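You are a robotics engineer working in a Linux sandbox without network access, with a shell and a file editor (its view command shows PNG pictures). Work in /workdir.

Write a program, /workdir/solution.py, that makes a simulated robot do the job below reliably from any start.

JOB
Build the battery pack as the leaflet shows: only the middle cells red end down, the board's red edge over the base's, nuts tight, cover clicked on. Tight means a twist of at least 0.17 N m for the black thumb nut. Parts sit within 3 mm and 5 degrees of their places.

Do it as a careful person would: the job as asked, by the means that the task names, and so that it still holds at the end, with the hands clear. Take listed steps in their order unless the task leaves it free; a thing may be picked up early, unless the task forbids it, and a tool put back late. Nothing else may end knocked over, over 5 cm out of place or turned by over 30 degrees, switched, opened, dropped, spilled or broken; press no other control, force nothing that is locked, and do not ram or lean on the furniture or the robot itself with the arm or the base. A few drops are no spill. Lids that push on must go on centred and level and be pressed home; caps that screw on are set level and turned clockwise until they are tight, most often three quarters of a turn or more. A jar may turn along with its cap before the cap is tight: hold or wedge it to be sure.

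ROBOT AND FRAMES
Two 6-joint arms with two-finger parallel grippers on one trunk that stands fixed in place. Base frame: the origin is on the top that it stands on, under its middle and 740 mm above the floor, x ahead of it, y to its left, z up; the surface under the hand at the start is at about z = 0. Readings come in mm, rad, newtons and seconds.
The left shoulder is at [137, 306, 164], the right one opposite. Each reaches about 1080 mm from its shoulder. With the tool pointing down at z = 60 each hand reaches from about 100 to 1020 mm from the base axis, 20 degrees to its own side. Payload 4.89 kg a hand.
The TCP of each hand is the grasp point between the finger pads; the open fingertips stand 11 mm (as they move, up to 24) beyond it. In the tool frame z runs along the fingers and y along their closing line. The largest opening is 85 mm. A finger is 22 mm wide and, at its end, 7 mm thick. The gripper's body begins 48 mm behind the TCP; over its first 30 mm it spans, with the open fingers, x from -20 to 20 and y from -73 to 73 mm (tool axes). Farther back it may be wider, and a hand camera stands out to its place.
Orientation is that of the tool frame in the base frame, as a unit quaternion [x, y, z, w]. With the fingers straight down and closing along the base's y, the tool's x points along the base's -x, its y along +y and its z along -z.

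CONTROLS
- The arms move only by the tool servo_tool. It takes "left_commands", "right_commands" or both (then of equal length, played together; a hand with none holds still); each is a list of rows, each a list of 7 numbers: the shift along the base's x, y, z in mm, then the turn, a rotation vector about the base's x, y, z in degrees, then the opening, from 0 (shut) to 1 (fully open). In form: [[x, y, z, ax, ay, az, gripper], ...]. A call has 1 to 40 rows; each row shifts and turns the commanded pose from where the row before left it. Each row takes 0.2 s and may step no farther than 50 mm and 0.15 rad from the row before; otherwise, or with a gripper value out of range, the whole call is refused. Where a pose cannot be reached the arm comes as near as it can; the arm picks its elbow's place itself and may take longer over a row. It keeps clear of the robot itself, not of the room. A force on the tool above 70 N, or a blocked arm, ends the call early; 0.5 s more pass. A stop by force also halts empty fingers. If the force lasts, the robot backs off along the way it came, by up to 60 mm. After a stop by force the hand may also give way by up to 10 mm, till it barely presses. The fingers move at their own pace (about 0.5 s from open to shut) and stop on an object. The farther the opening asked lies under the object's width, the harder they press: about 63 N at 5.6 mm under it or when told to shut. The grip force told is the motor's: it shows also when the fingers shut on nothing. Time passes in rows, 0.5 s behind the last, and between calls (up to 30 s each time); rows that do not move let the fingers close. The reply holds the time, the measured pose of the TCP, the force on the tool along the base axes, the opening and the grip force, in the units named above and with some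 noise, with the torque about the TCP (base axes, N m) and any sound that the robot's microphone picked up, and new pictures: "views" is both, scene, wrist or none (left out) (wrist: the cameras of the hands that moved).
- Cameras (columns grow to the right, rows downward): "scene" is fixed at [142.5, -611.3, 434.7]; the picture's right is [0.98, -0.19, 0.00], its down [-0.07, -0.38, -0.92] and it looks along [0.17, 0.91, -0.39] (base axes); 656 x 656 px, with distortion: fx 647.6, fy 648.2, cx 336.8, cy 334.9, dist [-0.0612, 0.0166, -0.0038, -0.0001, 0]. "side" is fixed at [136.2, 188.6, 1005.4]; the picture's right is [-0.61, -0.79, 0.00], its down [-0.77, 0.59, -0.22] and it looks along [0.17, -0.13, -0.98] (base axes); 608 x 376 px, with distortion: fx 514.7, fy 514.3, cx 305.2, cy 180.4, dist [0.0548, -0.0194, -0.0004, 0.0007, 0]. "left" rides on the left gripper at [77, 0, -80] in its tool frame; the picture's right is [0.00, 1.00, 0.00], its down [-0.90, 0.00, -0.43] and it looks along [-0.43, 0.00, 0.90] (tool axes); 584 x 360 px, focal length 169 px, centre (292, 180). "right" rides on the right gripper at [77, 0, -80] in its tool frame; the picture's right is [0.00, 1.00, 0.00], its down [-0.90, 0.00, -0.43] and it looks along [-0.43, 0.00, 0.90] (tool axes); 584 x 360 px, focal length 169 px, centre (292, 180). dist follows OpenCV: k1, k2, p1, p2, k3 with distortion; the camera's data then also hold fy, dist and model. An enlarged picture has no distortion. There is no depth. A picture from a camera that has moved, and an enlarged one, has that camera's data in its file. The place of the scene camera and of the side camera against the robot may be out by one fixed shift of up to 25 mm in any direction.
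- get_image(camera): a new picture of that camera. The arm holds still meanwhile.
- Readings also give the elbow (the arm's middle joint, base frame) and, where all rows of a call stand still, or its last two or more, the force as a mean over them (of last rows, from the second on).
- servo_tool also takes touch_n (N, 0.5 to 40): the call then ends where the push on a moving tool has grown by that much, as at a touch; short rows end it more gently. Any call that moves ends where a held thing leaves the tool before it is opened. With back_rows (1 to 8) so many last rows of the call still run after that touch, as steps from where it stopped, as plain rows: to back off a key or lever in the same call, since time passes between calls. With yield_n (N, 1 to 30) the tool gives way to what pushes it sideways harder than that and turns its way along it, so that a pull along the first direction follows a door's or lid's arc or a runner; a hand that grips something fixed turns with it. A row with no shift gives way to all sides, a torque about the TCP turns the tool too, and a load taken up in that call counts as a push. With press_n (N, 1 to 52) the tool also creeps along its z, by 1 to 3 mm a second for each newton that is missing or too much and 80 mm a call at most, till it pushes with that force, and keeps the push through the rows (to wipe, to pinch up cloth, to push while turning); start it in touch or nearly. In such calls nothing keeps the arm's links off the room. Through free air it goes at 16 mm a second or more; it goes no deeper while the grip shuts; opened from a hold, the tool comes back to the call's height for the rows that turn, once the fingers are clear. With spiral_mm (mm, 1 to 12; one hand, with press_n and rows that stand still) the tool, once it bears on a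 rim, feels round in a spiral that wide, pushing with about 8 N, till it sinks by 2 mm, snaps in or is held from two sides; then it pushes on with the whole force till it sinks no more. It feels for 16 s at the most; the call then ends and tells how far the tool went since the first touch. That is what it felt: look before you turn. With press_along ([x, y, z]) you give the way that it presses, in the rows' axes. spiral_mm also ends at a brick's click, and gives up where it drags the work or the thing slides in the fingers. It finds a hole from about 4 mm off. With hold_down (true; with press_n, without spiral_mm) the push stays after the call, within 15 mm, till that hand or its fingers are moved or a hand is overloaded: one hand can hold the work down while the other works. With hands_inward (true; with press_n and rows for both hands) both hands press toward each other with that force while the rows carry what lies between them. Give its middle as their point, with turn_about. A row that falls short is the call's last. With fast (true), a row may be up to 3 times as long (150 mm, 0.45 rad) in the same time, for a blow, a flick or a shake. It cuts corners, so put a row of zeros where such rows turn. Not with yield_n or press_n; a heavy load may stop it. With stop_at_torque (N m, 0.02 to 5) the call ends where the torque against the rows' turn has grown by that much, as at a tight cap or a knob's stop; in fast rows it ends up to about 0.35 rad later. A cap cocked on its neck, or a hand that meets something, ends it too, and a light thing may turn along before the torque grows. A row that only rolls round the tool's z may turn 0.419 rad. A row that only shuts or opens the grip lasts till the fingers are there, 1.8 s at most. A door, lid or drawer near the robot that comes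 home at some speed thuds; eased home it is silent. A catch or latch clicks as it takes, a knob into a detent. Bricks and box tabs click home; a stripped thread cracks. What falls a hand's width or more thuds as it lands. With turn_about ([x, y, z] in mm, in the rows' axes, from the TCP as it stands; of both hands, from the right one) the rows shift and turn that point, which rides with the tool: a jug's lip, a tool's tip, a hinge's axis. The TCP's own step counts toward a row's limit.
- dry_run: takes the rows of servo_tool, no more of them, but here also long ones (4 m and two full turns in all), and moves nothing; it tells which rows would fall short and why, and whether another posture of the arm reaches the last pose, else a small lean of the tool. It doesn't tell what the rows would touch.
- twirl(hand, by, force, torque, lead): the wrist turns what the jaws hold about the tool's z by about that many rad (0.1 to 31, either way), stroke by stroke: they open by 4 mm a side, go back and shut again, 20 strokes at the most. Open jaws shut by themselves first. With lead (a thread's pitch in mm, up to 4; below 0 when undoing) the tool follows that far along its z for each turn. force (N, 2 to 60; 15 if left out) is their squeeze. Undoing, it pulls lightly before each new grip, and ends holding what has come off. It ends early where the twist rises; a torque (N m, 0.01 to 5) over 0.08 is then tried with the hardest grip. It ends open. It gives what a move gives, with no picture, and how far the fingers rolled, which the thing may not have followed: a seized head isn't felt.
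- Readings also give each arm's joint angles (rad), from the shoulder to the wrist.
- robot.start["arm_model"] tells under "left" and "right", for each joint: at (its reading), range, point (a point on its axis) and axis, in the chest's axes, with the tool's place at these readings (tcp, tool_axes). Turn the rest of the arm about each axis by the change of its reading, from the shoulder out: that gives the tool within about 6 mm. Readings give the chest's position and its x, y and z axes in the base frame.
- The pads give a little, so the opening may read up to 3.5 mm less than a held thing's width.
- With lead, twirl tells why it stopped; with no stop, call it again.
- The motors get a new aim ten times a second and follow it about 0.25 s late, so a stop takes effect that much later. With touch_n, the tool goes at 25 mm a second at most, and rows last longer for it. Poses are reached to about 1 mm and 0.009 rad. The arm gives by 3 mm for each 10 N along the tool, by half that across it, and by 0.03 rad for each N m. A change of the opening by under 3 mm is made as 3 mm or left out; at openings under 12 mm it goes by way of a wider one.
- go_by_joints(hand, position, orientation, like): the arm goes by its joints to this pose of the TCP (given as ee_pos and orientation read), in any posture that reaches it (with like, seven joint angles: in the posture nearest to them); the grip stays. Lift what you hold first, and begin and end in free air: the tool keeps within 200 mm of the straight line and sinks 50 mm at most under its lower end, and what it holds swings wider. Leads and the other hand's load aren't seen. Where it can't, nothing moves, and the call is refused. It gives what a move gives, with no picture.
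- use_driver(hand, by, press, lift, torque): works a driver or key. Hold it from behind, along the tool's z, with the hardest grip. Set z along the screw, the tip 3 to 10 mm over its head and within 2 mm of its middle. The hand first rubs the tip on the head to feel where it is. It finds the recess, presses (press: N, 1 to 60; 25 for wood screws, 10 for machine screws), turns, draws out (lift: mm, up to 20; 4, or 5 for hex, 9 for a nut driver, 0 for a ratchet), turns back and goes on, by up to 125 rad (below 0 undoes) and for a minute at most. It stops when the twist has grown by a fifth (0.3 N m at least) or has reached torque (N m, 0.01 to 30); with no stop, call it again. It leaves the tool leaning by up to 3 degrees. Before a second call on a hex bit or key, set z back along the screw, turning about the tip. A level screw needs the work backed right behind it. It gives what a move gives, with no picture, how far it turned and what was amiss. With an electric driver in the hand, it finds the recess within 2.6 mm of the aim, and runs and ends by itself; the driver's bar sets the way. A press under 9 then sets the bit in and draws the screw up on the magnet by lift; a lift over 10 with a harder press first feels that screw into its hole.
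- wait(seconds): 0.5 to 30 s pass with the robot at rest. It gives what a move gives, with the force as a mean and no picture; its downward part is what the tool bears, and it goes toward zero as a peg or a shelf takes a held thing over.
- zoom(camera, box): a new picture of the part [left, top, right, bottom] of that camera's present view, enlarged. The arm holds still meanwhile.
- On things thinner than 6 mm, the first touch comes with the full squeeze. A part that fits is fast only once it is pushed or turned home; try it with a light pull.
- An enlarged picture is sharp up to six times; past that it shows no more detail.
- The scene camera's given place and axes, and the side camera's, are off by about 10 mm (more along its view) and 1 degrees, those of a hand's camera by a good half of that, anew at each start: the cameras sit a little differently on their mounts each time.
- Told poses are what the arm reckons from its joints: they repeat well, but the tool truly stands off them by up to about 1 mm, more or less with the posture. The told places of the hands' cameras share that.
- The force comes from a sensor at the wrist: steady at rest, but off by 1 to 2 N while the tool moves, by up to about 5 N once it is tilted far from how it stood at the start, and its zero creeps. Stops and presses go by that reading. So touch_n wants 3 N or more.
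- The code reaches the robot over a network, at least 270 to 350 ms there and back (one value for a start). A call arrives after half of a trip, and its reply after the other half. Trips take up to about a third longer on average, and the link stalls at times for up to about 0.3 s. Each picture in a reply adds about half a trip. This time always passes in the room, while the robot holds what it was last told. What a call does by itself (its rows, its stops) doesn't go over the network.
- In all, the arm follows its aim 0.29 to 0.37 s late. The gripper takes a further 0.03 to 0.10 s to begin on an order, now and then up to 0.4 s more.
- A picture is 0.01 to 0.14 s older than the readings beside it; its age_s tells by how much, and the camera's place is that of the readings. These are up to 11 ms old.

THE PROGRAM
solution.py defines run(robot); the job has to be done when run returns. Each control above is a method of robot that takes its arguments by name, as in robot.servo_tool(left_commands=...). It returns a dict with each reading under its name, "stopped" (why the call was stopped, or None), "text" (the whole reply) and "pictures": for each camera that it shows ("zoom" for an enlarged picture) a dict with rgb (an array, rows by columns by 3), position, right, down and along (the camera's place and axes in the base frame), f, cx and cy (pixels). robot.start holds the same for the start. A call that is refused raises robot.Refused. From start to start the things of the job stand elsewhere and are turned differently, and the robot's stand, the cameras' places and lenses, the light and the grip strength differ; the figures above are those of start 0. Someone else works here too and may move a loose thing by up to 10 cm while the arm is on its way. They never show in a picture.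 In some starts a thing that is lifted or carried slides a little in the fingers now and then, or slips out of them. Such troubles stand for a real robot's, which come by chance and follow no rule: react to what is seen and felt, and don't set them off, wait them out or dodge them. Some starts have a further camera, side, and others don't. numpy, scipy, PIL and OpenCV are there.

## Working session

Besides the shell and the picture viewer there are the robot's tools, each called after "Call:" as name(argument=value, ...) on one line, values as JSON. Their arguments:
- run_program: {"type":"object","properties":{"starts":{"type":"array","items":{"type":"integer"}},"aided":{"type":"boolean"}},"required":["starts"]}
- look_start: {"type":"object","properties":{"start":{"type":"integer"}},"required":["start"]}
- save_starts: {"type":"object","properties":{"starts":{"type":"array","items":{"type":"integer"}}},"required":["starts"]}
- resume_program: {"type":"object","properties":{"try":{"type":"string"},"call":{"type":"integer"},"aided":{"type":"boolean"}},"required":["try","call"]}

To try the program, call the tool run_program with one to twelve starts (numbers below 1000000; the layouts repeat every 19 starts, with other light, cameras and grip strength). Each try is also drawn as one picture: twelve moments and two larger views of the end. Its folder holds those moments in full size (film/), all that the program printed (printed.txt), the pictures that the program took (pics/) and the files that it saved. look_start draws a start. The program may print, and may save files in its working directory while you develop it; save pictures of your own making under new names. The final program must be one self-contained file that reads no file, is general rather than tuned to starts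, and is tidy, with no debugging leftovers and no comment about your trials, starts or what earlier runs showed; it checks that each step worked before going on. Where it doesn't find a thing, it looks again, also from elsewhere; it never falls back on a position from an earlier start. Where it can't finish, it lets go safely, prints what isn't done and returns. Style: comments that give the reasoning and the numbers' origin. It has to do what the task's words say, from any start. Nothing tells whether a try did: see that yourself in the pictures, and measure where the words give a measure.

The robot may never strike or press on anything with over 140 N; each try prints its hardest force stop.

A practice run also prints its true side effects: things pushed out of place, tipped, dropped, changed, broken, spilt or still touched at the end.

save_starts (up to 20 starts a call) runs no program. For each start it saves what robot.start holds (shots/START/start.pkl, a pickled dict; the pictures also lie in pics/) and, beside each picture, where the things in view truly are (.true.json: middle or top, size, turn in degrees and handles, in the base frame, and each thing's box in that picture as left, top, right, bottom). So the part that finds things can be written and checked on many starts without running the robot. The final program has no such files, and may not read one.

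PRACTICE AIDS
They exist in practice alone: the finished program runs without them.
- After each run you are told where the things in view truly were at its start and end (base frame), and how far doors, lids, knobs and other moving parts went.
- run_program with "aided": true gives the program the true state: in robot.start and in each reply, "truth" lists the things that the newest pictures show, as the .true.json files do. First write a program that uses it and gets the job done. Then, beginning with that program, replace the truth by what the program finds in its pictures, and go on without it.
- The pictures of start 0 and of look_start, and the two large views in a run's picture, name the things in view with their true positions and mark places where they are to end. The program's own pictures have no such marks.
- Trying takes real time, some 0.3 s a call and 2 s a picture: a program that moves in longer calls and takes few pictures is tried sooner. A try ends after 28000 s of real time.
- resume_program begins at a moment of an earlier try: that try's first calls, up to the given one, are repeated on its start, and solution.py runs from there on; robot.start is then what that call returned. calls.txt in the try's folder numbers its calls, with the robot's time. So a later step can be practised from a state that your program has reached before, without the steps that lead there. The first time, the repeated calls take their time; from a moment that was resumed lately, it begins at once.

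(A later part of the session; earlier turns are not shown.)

```bash
cd /workdir && cat /tmp/ed.py && grep -n "class Part" -A50 src/*.py | head -90 && cat exp/devrun.py && cat /tmp/p2.py && cat src/i_zplan.py
```

```text
def sub(f,a,b,n=1):
    f='/workdir/src/'+f; s=open(f).read(); assert s.count(a)>=1,(f,a); open(f,'w').write(s.replace(a,b) if n==0 else s.replace(a,b,n))
def cut(f,a,b,new=''):
    f='/workdir/src/'+f; s=open(f).read(); i=s.index(a); j=s.index(b,i) if b else len(s); open(f,'w').write(s[:i]+new+s[j:])
src/f_parts.py:190:class Part:
src/f_parts.py-191-    """One real part and where it is thought to be."""
src/f_parts.py-192-
src/f_parts.py-193-    def __init__(self, kind, pose):
src/f_parts.py-194-        self.kind, self.pose = kind, pose
src/f_parts.py-195-        self.stopovers = []      # where it was set down before; doing so again would gain nothing
src/f_parts.py-196-        self.doubted = False     # whether it may lie anyhow
src/f_parts.py-197-
src/f_parts.py-198-    @property
src/f_parts.py-199-    def middle(self):
src/f_parts.py-200-        return apply(self.pose, self.kind.middle)
src/f_parts.py-201-
src/f_parts.py-202-    @property
src/f_parts.py-203-    def skin(self):
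src/f_parts.py-204-        return apply(self.pose, self.kind.skin)
src/f_parts.py-205-
src/f_parts.py-206-    @property
src/f_parts.py-207-    def fallen(self):
src/f_parts.py-208-        return self.doubted and (self.kind.askew(self.pose) or self.kind.tilt(self.pose) > 0.4)
src/f_parts.py-209-
src/f_parts.py-210-    @property
src/f_parts.py-211-    def floor(self):
src/f_parts.py-212-        """The height of what it has fallen on."""
src/f_parts.py-213-        lowest = self.skin[:, 2].min() if self.fallen else 0
src/f_parts.py-214-        return lowest * (lowest > 3)
src/f_parts.py-215-
src/f_parts.py-216-    @property
src/f_parts.py-217-    def solids(self):
src/f_parts.py-218-        return [solid.moved(self.pose) for solid in self.kind.shape.solids]
src/f_parts.py-219-
src/f_parts.py-220-    def distance(self, points):
src/f_parts.py-221-        return np.min([solid.distance(points) for solid in self.solids], axis=0)
src/f_parts.py-222-
src/f_parts.py-223-    def overlaps(self, other):
src/f_parts.py-224-        distance = norm(self.middle - other.middle)
src/f_parts.py-225-        if distance > self.kind.radius + other.kind.radius:
src/f_parts.py-226-            return False
src/f_parts.py-227-        return distance < 12 or min(self.distance(other.skin).min(), other.distance(self.skin).min()) < -3
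src/f_parts.py-228-
src/f_parts.py-229-
# ---- development wrapper
import pickle, io, os, json, time, traceback
CFG = json.load(open('/workdir/cfg.json'))
LOG = open('log.txt', 'w'); NOTE = open('notes.txt', 'w')
np.set_printoptions(precision=2, suppress=True, linewidth=200)
class Spy:
    def __init__(s, robot): s.r = robot; s.n = 0; s.start = robot.start; s.Refused = robot.Refused; s.t = 0; s.truths = []
    def __getattr__(s, name):
        f = getattr(s.r, name)
        def call(**k):
            s.n += 1
            if CFG.get('drop') and name == 'servo_tool' and B and B[0].held and B[0].held is not B[0].pack and len(k) == 2 and len(B[0].done) not in DROPPED:
                key = [x for x in k if x.endswith('commands')][0]; rows = [list(r) for r in k[key]]
                if 5 <= len(rows) <= 34 and RNG.random() < CFG['drop'] * (0.5 if B[0].held.kind is CELL else 1):
                    i = int(RNG.integers(0, len(rows) - 3)); DROPPED.append(len(B[0].done))
                    for r in rows[i:i + 3]: r[6] = min(1.0, r[6] + 20 / 85)
                    k[key] = rows + [[0.] * 6 + [rows[-1][6]]] * 6; note('INJECTED', B[0].held.kind.name); print('injected', B[0].held.kind.name)
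            a = {x: (f'{len(v)} rows sum {np.array(v)[:, :6].sum(0)} g{v[-1][6]*85:.1f}' if x.endswith('commands') else v) for x, v in k.items() if x != 'views'}
            try: r = f(**k)
            except s.Refused as e: print(s.n, name, a, 'REFUSED', e, file=LOG, flush=True); raise
            s.t = r.get('time_s', s.t); s.truths.append(r.get('truth')) if name == 'zoom' and r.get('truth') else 0
            side = k.get('hand') or ('left' if 'left_commands' in k else 'right')
            keep = [l for l in r['text'].split('\n') if not l.startswith(('left_', 'right_', 'chest', 'time_s')) and 'joints allow' not in l or l.startswith(tuple(side + x for x in ('_ee_pos', '_wrist_f', '_moment', '_grip_w')))]
            print(s.n, f'{s.t:.0f}s w{time.time() - T00:.0f}', name, a, '=>', ' | '.join(keep) if name != 'zoom' else '', file=LOG, flush=True)
            return r
        return call
B = []; DROPPED = []; RNG = np.random.default_rng(); SPY = None; T00 = time.time()
def note(*a):
    if len(a) >= 6 and isinstance(a[4], np.ndarray) and a[4].shape == (4, 4):
        A, B = a[4], a[5]; R = a[8][:3, :3] if len(a) > 8 else np.eye(3)
        s = f'{a[0]} {a[1]} {a[2]:.2f} {a[3]:.2f} at {B[:3,3].round(1)} d {(B[:3,3]-A[:3,3])@R} r {np.degrees(rotvec_of(B@inv(A)))@R}'
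        if len(a) > 6:
            p = a[6]; im = p.rgb[..., ::-1].copy(); m = EdgeMatch(p, a[7].shape, B, 0.5)
            for u, f, o in zip(p.project(apply(B, m.local)), m.found, m.offsets):
                cv2.circle(im, tuple(int(v) for v in u * 8), 8, (0, 255, 0) if f and abs(o) < 1.2 else (255, 0, 255), -1, cv2.LINE_AA, 3)
            name = f'n{SPY.n:04d}_{a[0].replace(" ","")}_{a[7].name}'
            cv2.imwrite(name + '.jpg', im)
            if CFG.get('keep'): pickle.dump(dict(rgb=p.rgb, f=p.f, centre=p.centre, told=p.told, tool=p.tool, err=p.arm.camera_error, cast=p.arm.cast, width=p.arm.width, before=A, after=B), open(name + '.pkl', 'wb'))
    else:
        s = ' '.join(f'{x:.2f}' if isinstance(x, float) else (' | '.join(l for l in x.split('\n') if not l.startswith(('left_', 'right_', 'chest', 'time_s')) and 'joints allow' not in l) if isinstance(x, str) else str(x)) for x in a)
    print(SPY.n, f'{SPY.t:.0f}s w{time.time() - T00:.0f}', s, file=NOTE, flush=True)
def singles():
    d = {'kind' + k.name: k for k in NEEDED}; d.update({f'step{i}': s for i, s in enumerate(STEPS)})
    d.update({k: v for k, v in globals().items() if isinstance(v, type) and v.__module__ == Arm.__module__})
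    d['robot'] = SPY
    return d
def save(b, name):
    ids = {id(v): k for k, v in singles().items()}
    class P(pickle.Pickler):
        def persistent_id(s, o): return ids.get(id(o))
    P(open(name + '.ckpt', 'wb')).dump((SPY.n, b)); print(SPY.n, 'CHECKPOINT', name, file=NOTE, flush=True)
def restore(path):
    d = singles()
    class U(pickle.Unpickler):
        def persistent_load(s, k): return d[k]
    SPY.n, b = U(open(path, 'rb')).load(); return b
def run(robot):
    global SPY
    SPY = Spy(robot); t0 = time.time()
    try:
        if CFG.get('resume'):
            b = restore(CFG['resume']); b.__dict__.setdefault('tight', []); b.__dict__.setdefault('landed_early', False); b.bench.__dict__.setdefault('blocked', []); [(a.__dict__.setdefault('clicked', False), a.__dict__.setdefault('cast', 0)) for a in b.arms]; b.pack.kind = pack_kind(b.done); [(p.__dict__.setdefault('stopovers', []), p.__dict__.setdefault('doubted', False)) for p in b.bench.parts]; exec(CFG.get('fix', ''), dict(globals(), b=b)); r = SPY.wait(seconds=0.5)
            if CFG.get('call'): SPY.n = CFG['call'] + 1; [a.read(r) for a in b.arms]
            assert all(norm(a.pose[:3, 3] - r[a.side + '_ee_pos']) < 2 for a in b.arms), 'checkpoint does not match'
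        else: b = Builder(SPY); b.persist(b.take_stock); note('stock', [(p.kind.name, p.middle.round().tolist()) for p in b.bench.parts]); save(b, 'stock'); b.persist(b.place_base); save(b, 's00')
        B.append(b)
        if CFG.get('exec'): exec(open(CFG['exec']).read(), dict(globals(), b=b)); return
        for step in STEPS[len(b.done):CFG.get('until', 99)]:
            b.persist(b.attempt, step); save(b, f's{len(b.done):02d}')
        if len(b.done) == len(STEPS): b.withdraw(); print('BUILT')
    except Exception: print(traceback.format_exc()[-700:])
    finally: print('calls', SPY.n, 'sim', round(SPY.t), 'wall', round(time.time() - t0))
import dev
from dev import *
import time,os
msgs=[]
dev.note=lambda *a:msgs.append(a)
def seg(a,b,n=8): return np.linspace(a,b,n)
def links(a,q):
    T,P,ax=a.forward(q);el=P[2]+ax[2]*((P[1]-P[2])@ax[2])
    return dict(foot=seg(P[0]*[1,1,0],P[0]),sh=seg(P[0],P[1]),up=seg(P[1],el,20),fore=seg(P[2],P[3],20),w1=seg(P[3],P[4]),w2=seg(P[4],P[5]),w3=seg(P[5],apply(T,-100*Z)),hand=seg(apply(T,-100*Z),T[:3,3]),cam=apply(T,[[85,0,-92]]))
TH={('hand','ssh'):102,('w2','sup'):141,('w3','ssh'):158,('w2','trunk0'):90,('hand','sup'):95,('w3','trunk0'):105,('w3','sup'):150,('cam','ssh'):105,('fore','oup'):262,('hand','ofoot'):113,('w3','ofoot'):153,('w2','oup'):132,('w1','osh'):178,('cam','ofoot'):115,('w1','trunk1'):60}
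def model_ok(a,o,q):
    K=links(a,q);ob={'o'+k:v for k,v in o.items()};ob.update({'s'+k:v for k,v in K.items()});ob['trunk0']=seg([0,0,0],[0,0,100]);ob['trunk1']=seg([0,0,100],[0,0,300])
    return all(((K[k][:,None]-ob[n])**2).sum(2).min()>t*t for (k,n),t in TH.items())
def setup(n):
    d=pickle.load(open(glob.glob(f'/workdir/runs/01[12]_start{n}/data.pkl')[0],'rb'));start=d['start'];del d
    cl,kn=stored(n)
    tree = KDTree(cl);_, c = connected_components(tree.sparse_distance_matrix(tree, 15, output_type="coo_matrix"));cl=cl[np.bincount(c)[c] > 25]
    b=Builder(FakeRobot(start));b.bench.parts=[Part(p.kind,p.kind.rested(p.pose)) for p in kn];kn=b.bench.parts;b.bench.set_relief(cl);b.pack=[p for p in kn if p.kind is BASE][0];b.cl=cl
    b.arm=b.arms[0];b.dry=0;b.line=[]
    def go(a,T): a.q=a.line(a.pose,a.q,T)[-1][1];a.pose=T
    for a,o in (b.arms,b.arms[::-1]):
        O=links(o,np.radians([50,0,25,25,90,0]))
        def clear(poses,a=a,O=O):
            b.dry+=1;q=a.q
            for T in poses:
                q=a.inverse(T,q)
                if q is None or not model_ok(a,O,q): return False
            return True
        a.clear_of_robot=clear;a.grip=lambda o,a=a:setattr(a,"opening",o)
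        a.follow=lambda poses,mm=0,a=a:[go(a,T) for T in poses]
        go(a,b.hub(a))
    def use(a):
        if a is not b.arm: b.arm=a;a.pose=b.hub(a);a.q=a.inverse(a.pose,a.q_model);b.line.append('>'+a.side[0])
    b.use=use
    def take(part,pick): b.held=part;b.in_hand=inv(pick.grasp.T);b.arm.width=pick.grasp.width;return True
    def set_down(put):
        ok=b.travel(put.above(HOVER));b.held.pose=put.pose;b.line.append(f'RELAY-{b.held.kind.name[:3]}{msgs[-1][4]}(p{msgs[-1][6]})@{put.pose[0,3]:.0f},{put.pose[1,3]:.0f}'+('' if ok else '!!'));b.held=None
    b.pick_up,b.set_down,b.check_hold=take,set_down,lambda:0
    return b
def play(b,until=16):
    line=b.line
    if hasattr(b,'place_base') and not b.done: 
        t0=time.time();b.place_base();line.append(f'[{time.time()-t0:.0f}s]')
    for step in STEPS[len(b.done):until]:
        t0=time.time();msgs.clear();b.dry=0
        try:
            put=b.fetch(b.loose(step.kind),b.pack.pose@step.place,step.entry+20);part=b.held
            if not b.travel(put.above(step.entry+40)): line.append('NOTRAVEL')
            m=msgs[-1];line.append(f'{m[1][:2]}'+(f'{m[4]}' if m[4] else '')+(f'(p{m[6]})' if m[6]<4 else '')+('A' if m[7].any() else '')+(f'(r{m[9]})' if m[9]<1.8 else ''))
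        except Trouble as e:
            line.append('FAIL '+str(e));part=b.loose(step.kind)[0]
        if b.dry>8: line[-1]+=f'x{b.dry}'
        b.held=None;b.bench.parts.remove(part);b.done.append(step);b.pack.kind=pack_kind(b.done)
        if time.time()-t0>8: line[-1]+=f'[{time.time()-t0:.0f}s]'
if os.environ.get('L'):
  for n in map(int,os.environ['L'].split()):
    T0=time.time();b=setup(19+n);play(b);print(n,f'{time.time()-T0:.0f}s',' '.join(b.line),flush=True)
# ---------------------------------------------------------------------------------------
# Choosing grasps
# ---------------------------------------------------------------------------------------

class Planner:
    """Finds the next transfer that brings one of some like parts nearer to a goal pose.

    Where no firm grasp fits both the part as it lies and the goal, the part is set down in
    the open on the way, once or twice, and taken anew. With no goal, any open place will do
    that suits. play: the least room that the hand has to have as it takes the part."""

    def __init__(self, worker, bench, parts, goal, play=0, suits=lambda place: True):
        self.worker, self.bench, self.parts, self.goal, self.play, self.suits = worker, bench, parts, goal, play, suits
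        self.kind, self.reached = parts[0].kind, {}
        self.grasps = GRASPS[self.kind]
        for name in ("spots", "stopovers", "stances", "leads_on", "serves", "pairs"):
            setattr(self, name, lru_cache(None)(getattr(self, name)))

    def spots(self, part):
        return self.bench.free_spots(part)

    def open_places(self, part, poses):
        """The part in the open, in some poses that are given over the origin."""
        places = (Part(self.kind, shift(*spot) @ T) for spot in self.spots(part) for T in poses)
        return (place for place in places if self.bench.room(place.skin, [part]) > 8
                and all(sweep.distance(place.skin).min() > 0 for sweep in SHOULDER_SWEEPS))

    def stopovers(self, part):
        """The part as it could be set down: as usual, or in the steadiest of its other rests."""
        rests = self.kind.rests[:self.kind.usual + (self.kind in (CELL, SPACER, *PLUGS))]
        turned = [turn(Z * yaw) @ rest for rest in rests for yaw in self.kind.yaws(rest, 12)]
        return list(self.open_places(part, turned))

    def fit_to_pick(self, stance):
        """Whether a stance has play enough, and the camera looks down on the part."""
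        return stance is not None and stance.play > self.play and stance.tool[2, 0] > -0.5

    def stances(self, part, place, grasp, picking):
        """The hand's stances at a part that is at some place (None: at the goal), roomiest first."""
        poses = [(self.goal if place is None else place.pose) @ twin for twin in twins(self.kind)]
        if picking:
            found = filter(self.fit_to_pick,
                           (self.bench.stance(part, T, grasp, PICK_MARGINS, place.floor) for T in poses))
        else:
            found = filter(None, (self.bench.stance(part, T, grasp, RELEASE_MARGINS) for T in poses))
        return sorted(found, key=lambda stance: -stance.play)

    def stands(self, arm, part, stance):
        """Whether an arm can take a stance, with some bend left in its elbow and leeway for
        corrections. Only of the arm at work can the robot be asked."""
        if (arm, stance) not in self.reached:
            way = self.worker.approach(arm, stance)
            q = way and way[-1][1]
            fits = way and q[2] > 0.7 and arm.leeway(q) > 0.07 and self.bench.arm_room(arm, q, [part]) > 3
            self.reached[arm, stance] = way if fits and not arm.was_refused(stance.tool) else None
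        way = self.reached[arm, stance]
        if isinstance(way, list) and arm is self.worker.arm:
            self.reached[arm, stance] = way = arm.clear_of_robot([T for T, _ in way])
            arm.refused += [] if way else [stance.tool]
        return bool(way)

    def serves(self, arm, part, grasp, stops):
        """Whether a part that is held so can get to the goal with so many stopovers."""
        if not stops:
            return grasp.firm and any(self.stands(arm, part, put) for put in self.stances(part, None, grasp, False))
        return any(self.leads_on(part, place, stops - 1) and self.stands(arm, part, put)
                   for place in self.stopovers(part) for put in self.stances(part, place, grasp, False))

    def leads_on(self, part, place, stops):
        """Whether a part can get to the goal from a place, with so many stopovers."""
        if self.goal is None:
            return self.suits(place)
        return any(self.serves(arm, part, grasp, stops) and self.stands(arm, part, pick)
                   for arm in self.worker.by_readiness() for grasp in self.grasps
                   for pick in self.stances(part, place, grasp, True))

    def pairs(self, stops):
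        """All pairs of stances with one grasp: first those with room, little turning, a plain
        grasp and a free view."""
        found, now = [], self.worker.arm.pose
        for part, (number, grasp) in itertools.product(self.parts, enumerate(self.grasps)):
            picks = self.stances(part, part, grasp, True)
            places = self.stopovers(part) if stops else [None] * grasp.firm
            hidden = {pick: self.bench.hidden(part, pick) for pick in picks if places}
            for place in places if picks else []:
                for pick, put in itertools.product(picks, self.stances(part, place, grasp, False)):
                    turning = angle_between(now, pick.tool) + angle_between(pick.tool, put.tool)
                    merit = (min(pick.play, 6) + min(put.play, 3)
                             - 0.3 * turning - 0.5 * (number // 2) - 8 * hidden[pick])
                    found.append((merit, part, pick, put, place))
        return [transfer[1:] for transfer in sorted(found, key=lambda transfer: -transfer[0])]

    def transfers(self, arm, stops):
        return (transfer for transfer in self.pairs(stops) if self.stands(arm, *transfer[:2]))

    def route(self, arm, part, pick, put, clear):
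        """The way to hover over the part, if there is a way on from there with it."""
        there = self.bench.route(arm, arm.pose, arm.q, pick.above(HOVER), opening=pick.opening)
        down = there and arm.line(*there[-1], pick.tool)
        if down:      # the robot judges a way by the fingers as they stand
            arm.grip(pick.opening)
        if not down or not arm.clear_of_robot([T for T, _ in there + down]):
            self.reached[arm, pick] = False
            return None
        load = apply(inv(pick.grasp.T), self.kind.skin[::3])
        on = self.bench.route(arm, *there[-1], put.above(clear), load, [part], pick.grasp.width)
        if not on or not arm.line(*on[-1], put.tool) or not arm.clear_of_robot([T for T, _ in there + on]):
            self.reached[arm, put] = False
            return None
        return [T for T, _ in there]

    def begin(self, clear=HOVER):
        """Brings a hand over a part. Gives the part, the two stances, and whether the second
        is at the goal, which is come to from so high above. None if there is no way."""
        if self.worker.arm.pose[2, 3] > 190 and self.worker.arm.opening > 50:
            self.worker.arm.grip(40)
        for stops in [1] if self.goal is None else range(3):
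            for arm in self.worker.by_readiness():
                for part, pick, put, place in self.transfers(arm, stops):
                    def sound():
                        return (self.stands(arm, part, pick) and (not stops or self.leads_on(part, place, stops - 1))
                                and self.stands(arm, part, put))
                    if sound():
                        if arm is not self.worker.arm:
                            self.worker.use(arm)
                            self.serves.cache_clear()
                            self.leads_on.cache_clear()
                        route = sound() and self.route(arm, part, pick, put, HOVER if stops else clear)
                        if route:
                            note("chosen", part.kind.name, arm.side, stops, pick.grasp.lean, pick.opening, round(pick.play, 1), pick.aside, put.opening, round(put.play, 1))
                            arm.follow(route)
                            return part, pick, put, not stops
        return None


class Rescuer(Planner):
    """Gets a part into the open by a makeshift grasp, and as near to a usual rest as the hand
    can turn it. If that is not all the way, it tips over by itself as it is let go of."""

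    def landings(self, grasp):
        """The poses over the origin in which a part that is held so can be left, each with how
        bad that is: by its tilt, its drop where the fingers touch down first, and the hand's lean."""
        kind, found = self.kind, []
        for lean, cant in itertools.product(range(-70, 71, 10), (0, 35, -35)):
            T = turn(X * radians(cant)) @ turn(Y * radians(180 + lean)) @ inv(grasp.T)
            T = kind.rested(T) if kind.tilt(T) < 0.3 else T
            T = shift(*-apply(T, kind.middle)[:2], -apply(T, kind.skin)[:, 2].min()) @ T
            drop = max(0, 0.4 - apply(T @ grasp.T, hand_skin(grasp.width + RELEASE_MARGINS[0], 7))[:, 2].min(),
                       0.4 - apply(T @ grasp.T, hand_skin(grasp.width, 7))[:, 2].min())
            if drop < 10:
                slant = acos(-np.clip((T @ grasp.T)[2, 2], -1, 1))
                found.append((kind.tilt(T) + drop / 20 + slant / 4, raised(T, drop)))
        return sorted(found, key=lambda landing: landing[0])

    def puts(self, part, grasp, landing):
        places = self.open_places(part, [turn(Z * yaw) @ landing for yaw in np.arange(8) * pi / 4])
        return filter(None, (self.bench.stance(part, place.pose, grasp, RELEASE_MARGINS) for place in places))

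    def pairs(self, stops):
        """Each stance for a pick with each of its best landings, the most promising first."""
        found = []
        for part in self.parts:
            for grasp, depth in makeshift_grasps(part):
                pick = self.bench.stance(part, part.pose, grasp, PICK_MARGINS, part.floor)
                if self.fit_to_pick(pick):
                    merit = min(pick.play, 6) + min(depth, 4) - 8 * self.bench.hidden(part, pick) - grasp.lean / 30
                    found += [(merit - 10 * harm, part, pick, landing) for harm, landing in self.landings(grasp)[:6]]
        return [pair[1:] for pair in sorted(found, key=lambda pair: -pair[0])]

    def transfers(self, arm, stops):
        for part, pick, landing in super().transfers(arm, stops):
            for put in self.puts(part, pick.grasp, landing):
                yield part, pick, put, None


class Raker(Planner):
    """Finds how to draw a part out of a corner where the fingers can't get round it."""

    def pairs(self, stops):
        found, shares = [], (0.15, 0.3, 0.6, 1)
        for part in self.parts:
            back = inv(placed(part.pose, 0 * Z))
            near = part.skin[norm((part.skin - part.middle)[:, :2], axis=1) < 12]
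            top, ways = np.r_[part.middle[:2], near[:, 2].max()], []
            for move in (apply(turn(Z * yaw), 35 * X) for yaw in np.arange(16) * pi / 8):
                rooms = [self.bench.room(part.skin + share * move, [part]) for share in (0, *shares)]
                ways += [(sum(rooms), move)] * bool(min(rooms) > min(0, rooms[0]) - 2)
            for yaw, lean in itertools.product(np.arange(12) * pi / 6, (0, 25, 50)):
                tips = apply(inv(part.pose), top + 11 * sin(radians(lean)) * Z)
                for grasp in grasps(tips, apply(back @ turn(Z * yaw), Y), 0, [lean], apply(back, Z), False):
                    start = self.bench.stance(part, part.pose, grasp, [2])
                    for room, move in ways if start and not start.aside.any() else ():
                        along = [self.bench.stance(part, shift(*share * move) @ part.pose, grasp, [2])
                                 for share in shares[1:]]
                        found += [(room - lean / 10, part, start, along[-1], None)] * all(along)
        return [pair[1:] for pair in sorted(found, key=lambda pair: -pair[0])]
```

```bash
cd /workdir && grep -n "Trouble\|BUILT\|Stopped" runs/059_start220/printed.txt | head -40; grep -n "Trouble\|BUILT\|Stopped" runs/059_start222/printed.txt | head; ls runs/059_start222
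```

```text
1:Trouble: the right arm did not get through: stopped in row 5 (right hand): the held thing left the tool; the commanded pose is now the measured one.
2:Trouble: the cover has slipped out.
3:Trouble: the fuse is not where it was.
4:Trouble: the module had to be drawn out of a corner.
5:Trouble: the left arm did not get through: stopped in row 18 (left hand): the held thing left the tool; the commanded pose is now the measured one.
6:Trouble: the module has slipped out.
7:Trouble: the module is not free to be taken.
8:Trouble: the module is not free to be taken.
9:Trouble: the module is not free to be taken.
10:Trouble: the module is not free to be taken.
11:Trouble: the module is not free to be taken.
12:Trouble: the module is not free to be taken.
13:Trouble: the module is not free to be taken.
14:Trouble: the module is not free to be taken.
1:Trouble: the module does not snap home.
2:Trouble: the module does not snap home.
3:BUILT
calls.txt
film
film.png
log.txt
n0199_sight_base.jpg
n0202_sight_base.jpg
n0210_inhand_base.jpg
n0217_sight_base.jpg
n0224_sight_holder.jpg
n0227_sight_holder.jpg
n0235_sight_base.jpg
n0238_inhand_holder.jpg
n0252_onpack_holder.jpg
n0252_sight_pack.jpg
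n0259_sight_cell.jpg
n0262_sight_cell.jpg
n0270_onpack_holder.jpg
n0270_sight_pack.jpg
n0273_inhand_cell.jpg
n0281_onpack_cell.jpg
n0281_sight_pack.jpg
n0288_sight_cell.jpg
n0291_sight_cell.jpg
n0299_onpack_holder.jpg
n0299_sight_pack.jpg
n0302_inhand_cell.jpg
n0311_onpack_cell.jpg
n0311_sight_pack.jpg
n0319_sight_cell.jpg
n0322_sight_cell.jpg
n0331_onpack_holder.jpg
n0331_sight_pack.jpg
n0334_inhand_cell.jpg
n0347_onpack_cell.jpg
n0347_sight_pack.jpg
n0354_sight_cell.jpg
n0357_sight_cell.jpg
n0365_onpack_holder.jpg
n0365_sight_pack.jpg
n0368_inhand_cell.jpg
n0377_onpack_cell.jpg
n0377_sight_pack.jpg
n0384_sight_cell.jpg
n0388_sight_cell.jpg
n0396_onpack_holder.jpg
n0396_sight_pack.jpg
n0399_inhand_cell.jpg
n0414_onpack_cell.jpg
n0414_sight_pack.jpg
n0421_sight_cell.jpg
n0424_sight_cell.jpg
n0432_onpack_holder.jpg
n0432_sight_pack.jpg
n0435_inhand_cell.jpg
n0448_onpack_cell.jpg
n0448_sight_pack.jpg
n0455_sight_spacer.jpg
n0458_sight_spacer.jpg
n0466_sight_pack.jpg
n0469_inhand_spacer.jpg
n0470_stud_stud.jpg
n0482_onpack_spacer.jpg
n0482_sight_pack.jpg
n0489_sight_spacer.jpg
n0492_sight_spacer.jpg
n0500_sight_pack.jpg
n0503_inhand_spacer.jpg
n0504_stud_stud.jpg
n0512_onpack_spacer.jpg
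n0512_sight_pack.jpg
n0519_sight_holder.jpg
n0525_sight_holder.jpg
n0533_sight_pack.jpg
n0536_inhand_holder.jpg
n0545_onpack_holder.jpg
n0545_sight_pack.jpg
n0552_sight_board.jpg
n0555_sight_board.jpg
n0563_sight_pack.jpg
n0566_inhand_board.jpg
n0572_onpack_board.jpg
n0572_sight_pack.jpg
n0579_sight_nut.jpg
n0582_sight_nut.jpg
n0590_sight_pack.jpg
n0593_inhand_nut.jpg
n0594_stud_stud.jpg
n0708_onpack_nut.jpg
n0708_sight_pack.jpg
n0717_sight_nut.jpg
n0720_sight_nut.jpg
n0728_inhand_nut.jpg
n0735_sight_nut.jpg
n0742_sight_nut.jpg
n0745_sight_nut.jpg
n0753_sight_pack.jpg
n0756_inhand_nut.jpg
n0757_stud_stud.jpg
n0865_onpack_nut.jpg
n0865_sight_pack.jpg
n0872_sight_fuse.jpg
n0875_sight_fuse.jpg
n0884_onpack_board.jpg
n0884_sight_pack.jpg
n0887_inhand_fuse.jpg
n0895_inhand_fuse.jpg
n0902_onpack_fuse.jpg
n0902_sight_pack.jpg
n0918_onpack_fuse.jpg
n0918_sight_pack.jpg
n0934_sight_module.jpg
n0938_sight_module.jpg
n0946_onpack_board.jpg
n0946_sight_pack.jpg
n0949_inhand_module.jpg
n0956_inhand_module.jpg
n0963_onpack_module.jpg
n0963_sight_pack.jpg
n0978_onpack_module.jpg
n0978_sight_pack.jpg
n0981_onpack_module.jpg
n0981_sight_pack.jpg
n0997_onpack_module.jpg
n0997_sight_pack.jpg
n1000_onpack_module.jpg
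n1000_sight_pack.jpg
n1015_onpack_module.jpg
n1015_sight_pack.jpg
n1022_sight_cover.jpg
n1025_sight_cover.jpg
n1034_sight_pack.jpg
n1037_inhand_cover.jpg
n1054_onpack_cover.jpg
n1054_sight_pack.jpg
n1069_onpack_cover.jpg
n1069_sight_pack.jpg
notes.txt
pics
printed.txt
s00.ckpt
s01.ckpt
s02.ckpt
s03.ckpt
s04.ckpt
s05.ckpt
s06.ckpt
s07.ckpt
s08.ckpt
s09.ckpt
s10.ckpt
s11.ckpt
s12.ckpt
s13.ckpt
s14.ckpt
s15.ckpt
s16.ckpt
solution.py
stock.ckpt
```

```bash
cd /workdir && awk '$1>=940 && $1<=1020' runs/059_start222/notes.txt | cut -c1-200; awk '$1>=950 && $1<=1015' runs/059_start222/log.txt | grep -i "press\|click" | cut -c1-420
```

```text
941 1626s w2357 gripped module 26.00 0.00 at [-1.3  0.6 31.4] d [-0.28  0.59  0.83] r [-0.14 -0.1   0.05]
946 1637s w2369 sight pack 0.80 0.84 at [256.5  60.5   0.2] d [ 0.26  1.33 -0.05] r [0.42 0.21 0.15]
946 1637s w2369 on pack board 0.87 0.73 at [256.4  59.8  79.3] d [ 0.03 -0.11  0.01] r [-0.32 -0.14 -0.07]
949 1642s w2376 in hand module0.75 0.75 1.00 at [243.3  67.1 132.2] d [0.22 0.11 0.16] r [-0.11  0.44  0.14]
954 1653s w2415 press 24 
956 1655s w2425 in hand module0.66 0.66 1.00 at [242.8  66.9  97.9] d [-0.03  0.04 -0.02] r [0.02 0.13 0.03]
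956 1655s w2425 plug 0 5.71 3.90
957 1658s w2433 pull -0.20 0.10
958 1660s w2440 pull -2.10 0.80
959 1662s w2449 press 24 
963 1668s w2464 sight pack 0.69 0.76 at [256.4  59.8   0.6] d [-0.04 -0.7   0.32] r [-0.45  0.14 -0.22]
963 1668s w2465 on pack module 0.92 1.00 at [242.3  67.1  97.4] d [-0.07 -0.03  4.85] r [ 0.79  1.38 -0.32]
968 1682s w2476 on top 3.77
975 1697s w2530 press 50 
976 1700s w2540 pressed 2.47
978 1702s w2547 sight pack 0.59 0.86 at [255.8  59.5   0. ] d [-0.64 -0.3  -0.52] r [-0.09  0.11  0.2 ]
978 1702s w2547 on pack module 0.94 1.00 at [242.3  67.   95.4] d [0.42 0.05 3.36] r [ 1.46  1.28 -0.18]
978 1702s w2547 TROUBLE the module does not snap home
981 1708s w2553 sight pack 0.62 0.85 at [255.9  59.4   0.1] d [ 0.06 -0.12  0.08] r [ 0.02 -0.04 -0.02]
981 1708s w2553 on pack module 0.96 0.99 at [242.3  66.8  95.4] d [ 0.46 -0.01  3.28] r [ 0.86  1.46 -0.21]
987 1720s w2562 on top 3.47
994 1735s w2628 press 50 
995 1738s w2636 pressed 2.67
997 1740s w2640 sight pack 0.57 0.87 at [256.8  58.9   0.1] d [ 0.96 -0.44 -0.  ] r [ 0.07 -0.09  0.09]
997 1740s w2640 on pack module 0.89 1.00 at [243.2  66.2  94.6] d [ 0.55 -0.04  2.47] r [ 1.48  1.67 -0.34]
997 1740s w2640 TROUBLE the module does not snap home
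1000 1746s w2645 sight pack 0.59 0.87 at [256.7  58.7  -0. ] d [-0.11 -0.22 -0.16] r [-0.15  0.04 -0.04]
1000 1746s w2645 on pack module 0.96 0.99 at [243.1  66.2  94.4] d [ 0.54 -0.04  2.47] r [ 1.58  1.93 -0.19]
1005 1757s w2653 on top 2.66
1012 1772s w2711 press 50 
1013 1774s w2721 pressed -0.64
1015 1777s w2726 sight pack 0.65 0.90 at [257.2  58.5  -0. ] d [ 0.46 -0.21 -0.  ] r [ 0.02 -0.06  0.04]
1015 1777s w2726 on pack module 0.96 1.00 at [243.   66.   91.8] d [ 0.08 -0.01 -0.12] r [-0.15 -0.22 -0.12]
1015 CHECKPOINT s15
1020 1782s w2730 chosen cover left 0 0 34 11.50 [0. 0. 0.] 24 6.40
954 1653s w2415 servo_tool {'left_commands': '8 rows sum [0. 0. 0. 0. 0. 0.] g17.0', 'press_n': 24, 'press_along': [0.07517080293858863, 0.05377806069613848, -0.9957194738345386]} => left_ee_pos: [225.1, 75.8, 122.6] | left_wrist_force: [-7.1, 4.4, 25.1] | left_moment: [-0.06, -0.37, 0.1] | left_grip_width: 26.0
959 1662s w2449 servo_tool {'left_commands': '6 rows sum [0. 0. 0. 0. 0. 0.] g17.0', 'press_n': 24, 'press_along': [0.07354764971227072, 0.054055536603371535, -0.9958256585288023]} => left_ee_pos: [225.2, 75.6, 121.8] | left_wrist_force: [-9.0, 5.3, 24.6] | left_moment: [-0.02, -0.22, 0.06] | left_grip_width: 26.0
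969 1684s w2484 servo_tool {'left_commands': '5 rows sum [ 0.  0.  0. -0.  0. -0.] g0.0', 'press_n': 20, 'press_along': [-0.10718505268333202, 0.10286804130945626, -0.9889031957468979]} => left_ee_pos: [241.7, 67.6, 134.4] | left_wrist_force: [-3.1, 1.8, 20.6] | left_moment: [0.0, 0.11, 0.02] | left_grip_width: 0.0
970 1686s w2491 servo_tool {'left_commands': '5 rows sum [ 1.07 -0.55 -0.   -0.    0.   -0.  ] g0.0', 'press_n': 25, 'press_along': [-0.10666535325815771, 0.10135279222635066, -0.9891158243210117]} => left_ee_pos: [242.4, 67.1, 134.4] | left_wrist_force: [-3.6, 3.5, 25.7] | left_moment: [0.13, 0.05, 0.02] | left_grip_width: 0.0
971 1688s w2499 servo_tool {'left_commands': '5 rows sum [ 1.07 -0.55 -0.   -0.   -0.    0.  ] g0.0', 'press_n': 30, 'press_along': [-0.10645742292702658, 0.10218638908191906, -0.9890524551256799]} => left_ee_pos: [243.5, 66.7, 133.9] | left_wrist_force: [-5.5, 3.2, 30.8] | left_moment: [0.08, 0.08, 0.02] | left_grip_width: 0.0
972 1690s w2506 servo_tool {'left_commands': '5 rows sum [ 1.07 -0.55 -0.   -0.    0.   -0.  ] g0.0', 'press_n': 35, 'press_along': [-0.1069478772061964, 0.1012127148296356, -0.9890996602556809]} => left_ee_pos: [243.9, 66.6, 133.8] | left_wrist_force: [-6.3, 4.0, 36.2] | left_moment: [0.15, 0.17, 0.03] | left_grip_width: 0.0
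973 1692s w2514 servo_tool {'left_commands': '5 rows sum [ 1.07 -0.55 -0.   -0.    0.   -0.  ] g0.0', 'press_n': 40, 'press_along': [-0.10793234835059677, 0.10161713387692689, -0.9889512456547916]} => left_ee_pos: [244.9, 66.1, 133.8] | left_wrist_force: [-8.4, 5.5, 41.8] | left_moment: [0.18, 0.25, 0.03] | left_grip_width: 0.0
974 1694s w2521 servo_tool {'left_commands': '5 rows sum [ 1.07 -0.55 -0.   -0.    0.    0.  ] g0.0', 'press_n': 45, 'press_along': [-0.10811533013177292, 0.10158409594566978, -0.988934652462638]} => left_ee_pos: [245.6, 65.6, 133.5] | left_wrist_force: [-10.4, 4.8, 47.6] | left_moment: [0.17, 0.31, 0.04] | left_grip_width: 0.0
975 1697s w2530 servo_tool {'left_commands': '8 rows sum [0. 0. 0. 0. 0. 0.] g0.0', 'press_n': 50, 'press_along': [-0.11111726310560754, 0.10048092642627789, -0.9887145883744389]} => left_ee_pos: [245.8, 65.4, 133.5] | left_wrist_force: [-8.9, 6.6, 50.2] | left_moment: [0.19, 0.26, 0.03] | left_grip_width: 0.0
988 1722s w2570 servo_tool {'left_commands': '5 rows sum [ 0.  0.  0. -0.  0.  0.] g0.0', 'press_n': 20, 'press_along': [-0.1082356689338805, 0.10230744623245658, -0.9888469175842277]} => left_ee_pos: [241.4, 67.2, 133.7] | left_wrist_force: [-4.3, 1.8, 21.0] | left_moment: [-0.03, 0.01, 0.01] | left_grip_width: 0.0
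989 1724s w2578 servo_tool {'left_commands': '5 rows sum [ 1.07 -0.55 -0.    0.    0.   -0.  ] g0.0', 'press_n': 25, 'press_along': [-0.10907485004233365, 0.10062738405655074, -0.9889270987621775]} => left_ee_pos: [242.5, 66.7, 133.8] | left_wrist_force: [-5.6, 3.1, 26.5] | left_moment: [0.0, 0.1, 0.03] | left_grip_width: 0.0
990 1726s w2588 servo_tool {'left_commands': '5 rows sum [ 1.07 -0.55 -0.   -0.    0.   -0.  ] g0.0', 'press_n': 30, 'press_along': [-0.10935092940482012, 0.10088495318041893, -0.9888703658519082]} => left_ee_pos: [242.8, 66.6, 133.7] | left_wrist_force: [-6.7, 4.0, 31.6] | left_moment: [0.02, 0.11, 0.02] | left_grip_width: 0.0
991 1728s w2599 servo_tool {'left_commands': '5 rows sum [ 1.07 -0.55 -0.   -0.    0.   -0.  ] g0.0', 'press_n': 35, 'press_along': [-0.11018102593144018, 0.10145298539416896, -0.9887200985513068]} => left_ee_pos: [243.4, 66.4, 133.5] | left_wrist_force: [-9.8, 6.0, 37.5] | left_moment: [0.09, 0.16, 0.04] | left_grip_width: 0.0
992 1730s w2610 servo_tool {'left_commands': '5 rows sum [ 1.07 -0.55 -0.    0.    0.   -0.  ] g0.0', 'press_n': 40, 'press_along': [-0.11054274264778158, 0.10178964191897492, -0.9886451187589576]} => left_ee_pos: [243.8, 66.1, 133.4] | left_wrist_force: [-11.8, 7.6, 43.5] | left_moment: [0.15, 0.24, 0.04] | left_grip_width: 0.0
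993 1732s w2619 servo_tool {'left_commands': '5 rows sum [ 1.07 -0.55 -0.    0.    0.   -0.  ] g0.0', 'press_n': 45, 'press_along': [-0.11104645926434346, 0.10225785825800893, -0.9885403453118833]} => left_ee_pos: [244.3, 65.7, 133.4] | left_wrist_force: [-12.6, 8.6, 48.9] | left_moment: [0.14, 0.3, 0.05] | left_grip_width: 0.0
994 1735s w2628 servo_tool {'left_commands': '8 rows sum [0. 0. 0. 0. 0. 0.] g0.0', 'press_n': 50, 'press_along': [-0.11209736973271069, 0.10179525317448568, -0.9884694765799045]} => left_ee_pos: [244.2, 65.8, 133.3] | left_wrist_force: [-13.2, 6.5, 53.5] | left_moment: [0.13, 0.31, 0.06] | left_grip_width: 0.0
1006 1759s w2661 servo_tool {'left_commands': '5 rows sum [ 0.  0.  0.  0. -0. -0.] g0.0', 'press_n': 20, 'press_along': [-0.10921027742152949, 0.10321859319530975, -0.9886450512313778]} => left_ee_pos: [242.5, 66.4, 132.7] | left_wrist_force: [-3.5, 1.7, 20.6] | left_moment: [-0.01, 0.08, 0.01] | left_grip_width: 0.0
1007 1761s w2670 servo_tool {'left_commands': '5 rows sum [ 1.07 -0.54 -0.   -0.    0.   -0.  ] g0.0', 'press_n': 25, 'press_along': [-0.10916568234073487, 0.10214801015640691, -0.9887611631835913]} => left_ee_pos: [242.6, 66.2, 130.2] | left_wrist_force: [-5.1, 2.7, 24.5] | left_moment: [0.05, 0.08, 0.02] | left_grip_width: 0.0 | heard: snap
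1008 1763s w2679 servo_tool {'left_commands': '5 rows sum [0. 0. 0. 0. 0. 0.] g0.0', 'press_n': 30, 'press_along': [-0.11055393167409895, 0.1034462826570822, -0.9884718988397342]} => left_ee_pos: [242.4, 66.3, 130.1] | left_wrist_force: [-5.7, 3.2, 29.2] | left_moment: [0.08, 0.1, 0.02] | left_grip_width: 0.0
1009 1765s w2687 servo_tool {'left_commands': '5 rows sum [ 0.  0.  0. -0.  0. -0.] g0.0', 'press_n': 35, 'press_along': [-0.11077371915346704, 0.10365184266659143, -0.9884257577869615]} => left_ee_pos: [242.2, 66.3, 129.9] | left_wrist_force: [-6.9, 4.4, 34.9] | left_moment: [0.08, 0.08, 0.02] | left_grip_width: 0.0
1010 1767s w2694 servo_tool {'left_commands': '5 rows sum [ 0.  0.  0. -0. -0.  0.] g0.0', 'press_n': 40, 'press_along': [-0.11049415854210265, 0.10339040150161832, -0.988484428711655]} => left_ee_pos: [242.1, 66.3, 129.8] | left_wrist_force: [-8.3, 5.9, 42.9] | left_moment: [0.11, 0.1, 0.01] | left_grip_width: 0.0
1011 1769s w2701 servo_tool {'left_commands': '5 rows sum [ 0.  0.  0. -0. -0.  0.] g0.0', 'press_n': 45, 'press_along': [-0.10947688642026061, 0.10346965405758832, -0.9885893191962618]} => left_ee_pos: [242.2, 66.4, 129.8] | left_wrist_force: [-7.9, 2.8, 44.8] | left_moment: [0.08, 0.08, 0.02] | left_grip_width: 0.0
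1012 1772s w2711 servo_tool {'left_commands': '8 rows sum [0. 0. 0. 0. 0. 0.] g0.0', 'press_n': 50, 'press_along': [-0.10881905065011173, 0.10182390648183193, -0.9888327999638703]} => left_ee_pos: [242.3, 66.3, 129.8] | left_wrist_force: [-8.6, 4.1, 50.1] | left_moment: [0.06, 0.12, 0.03] | left_grip_width: 0.0
```

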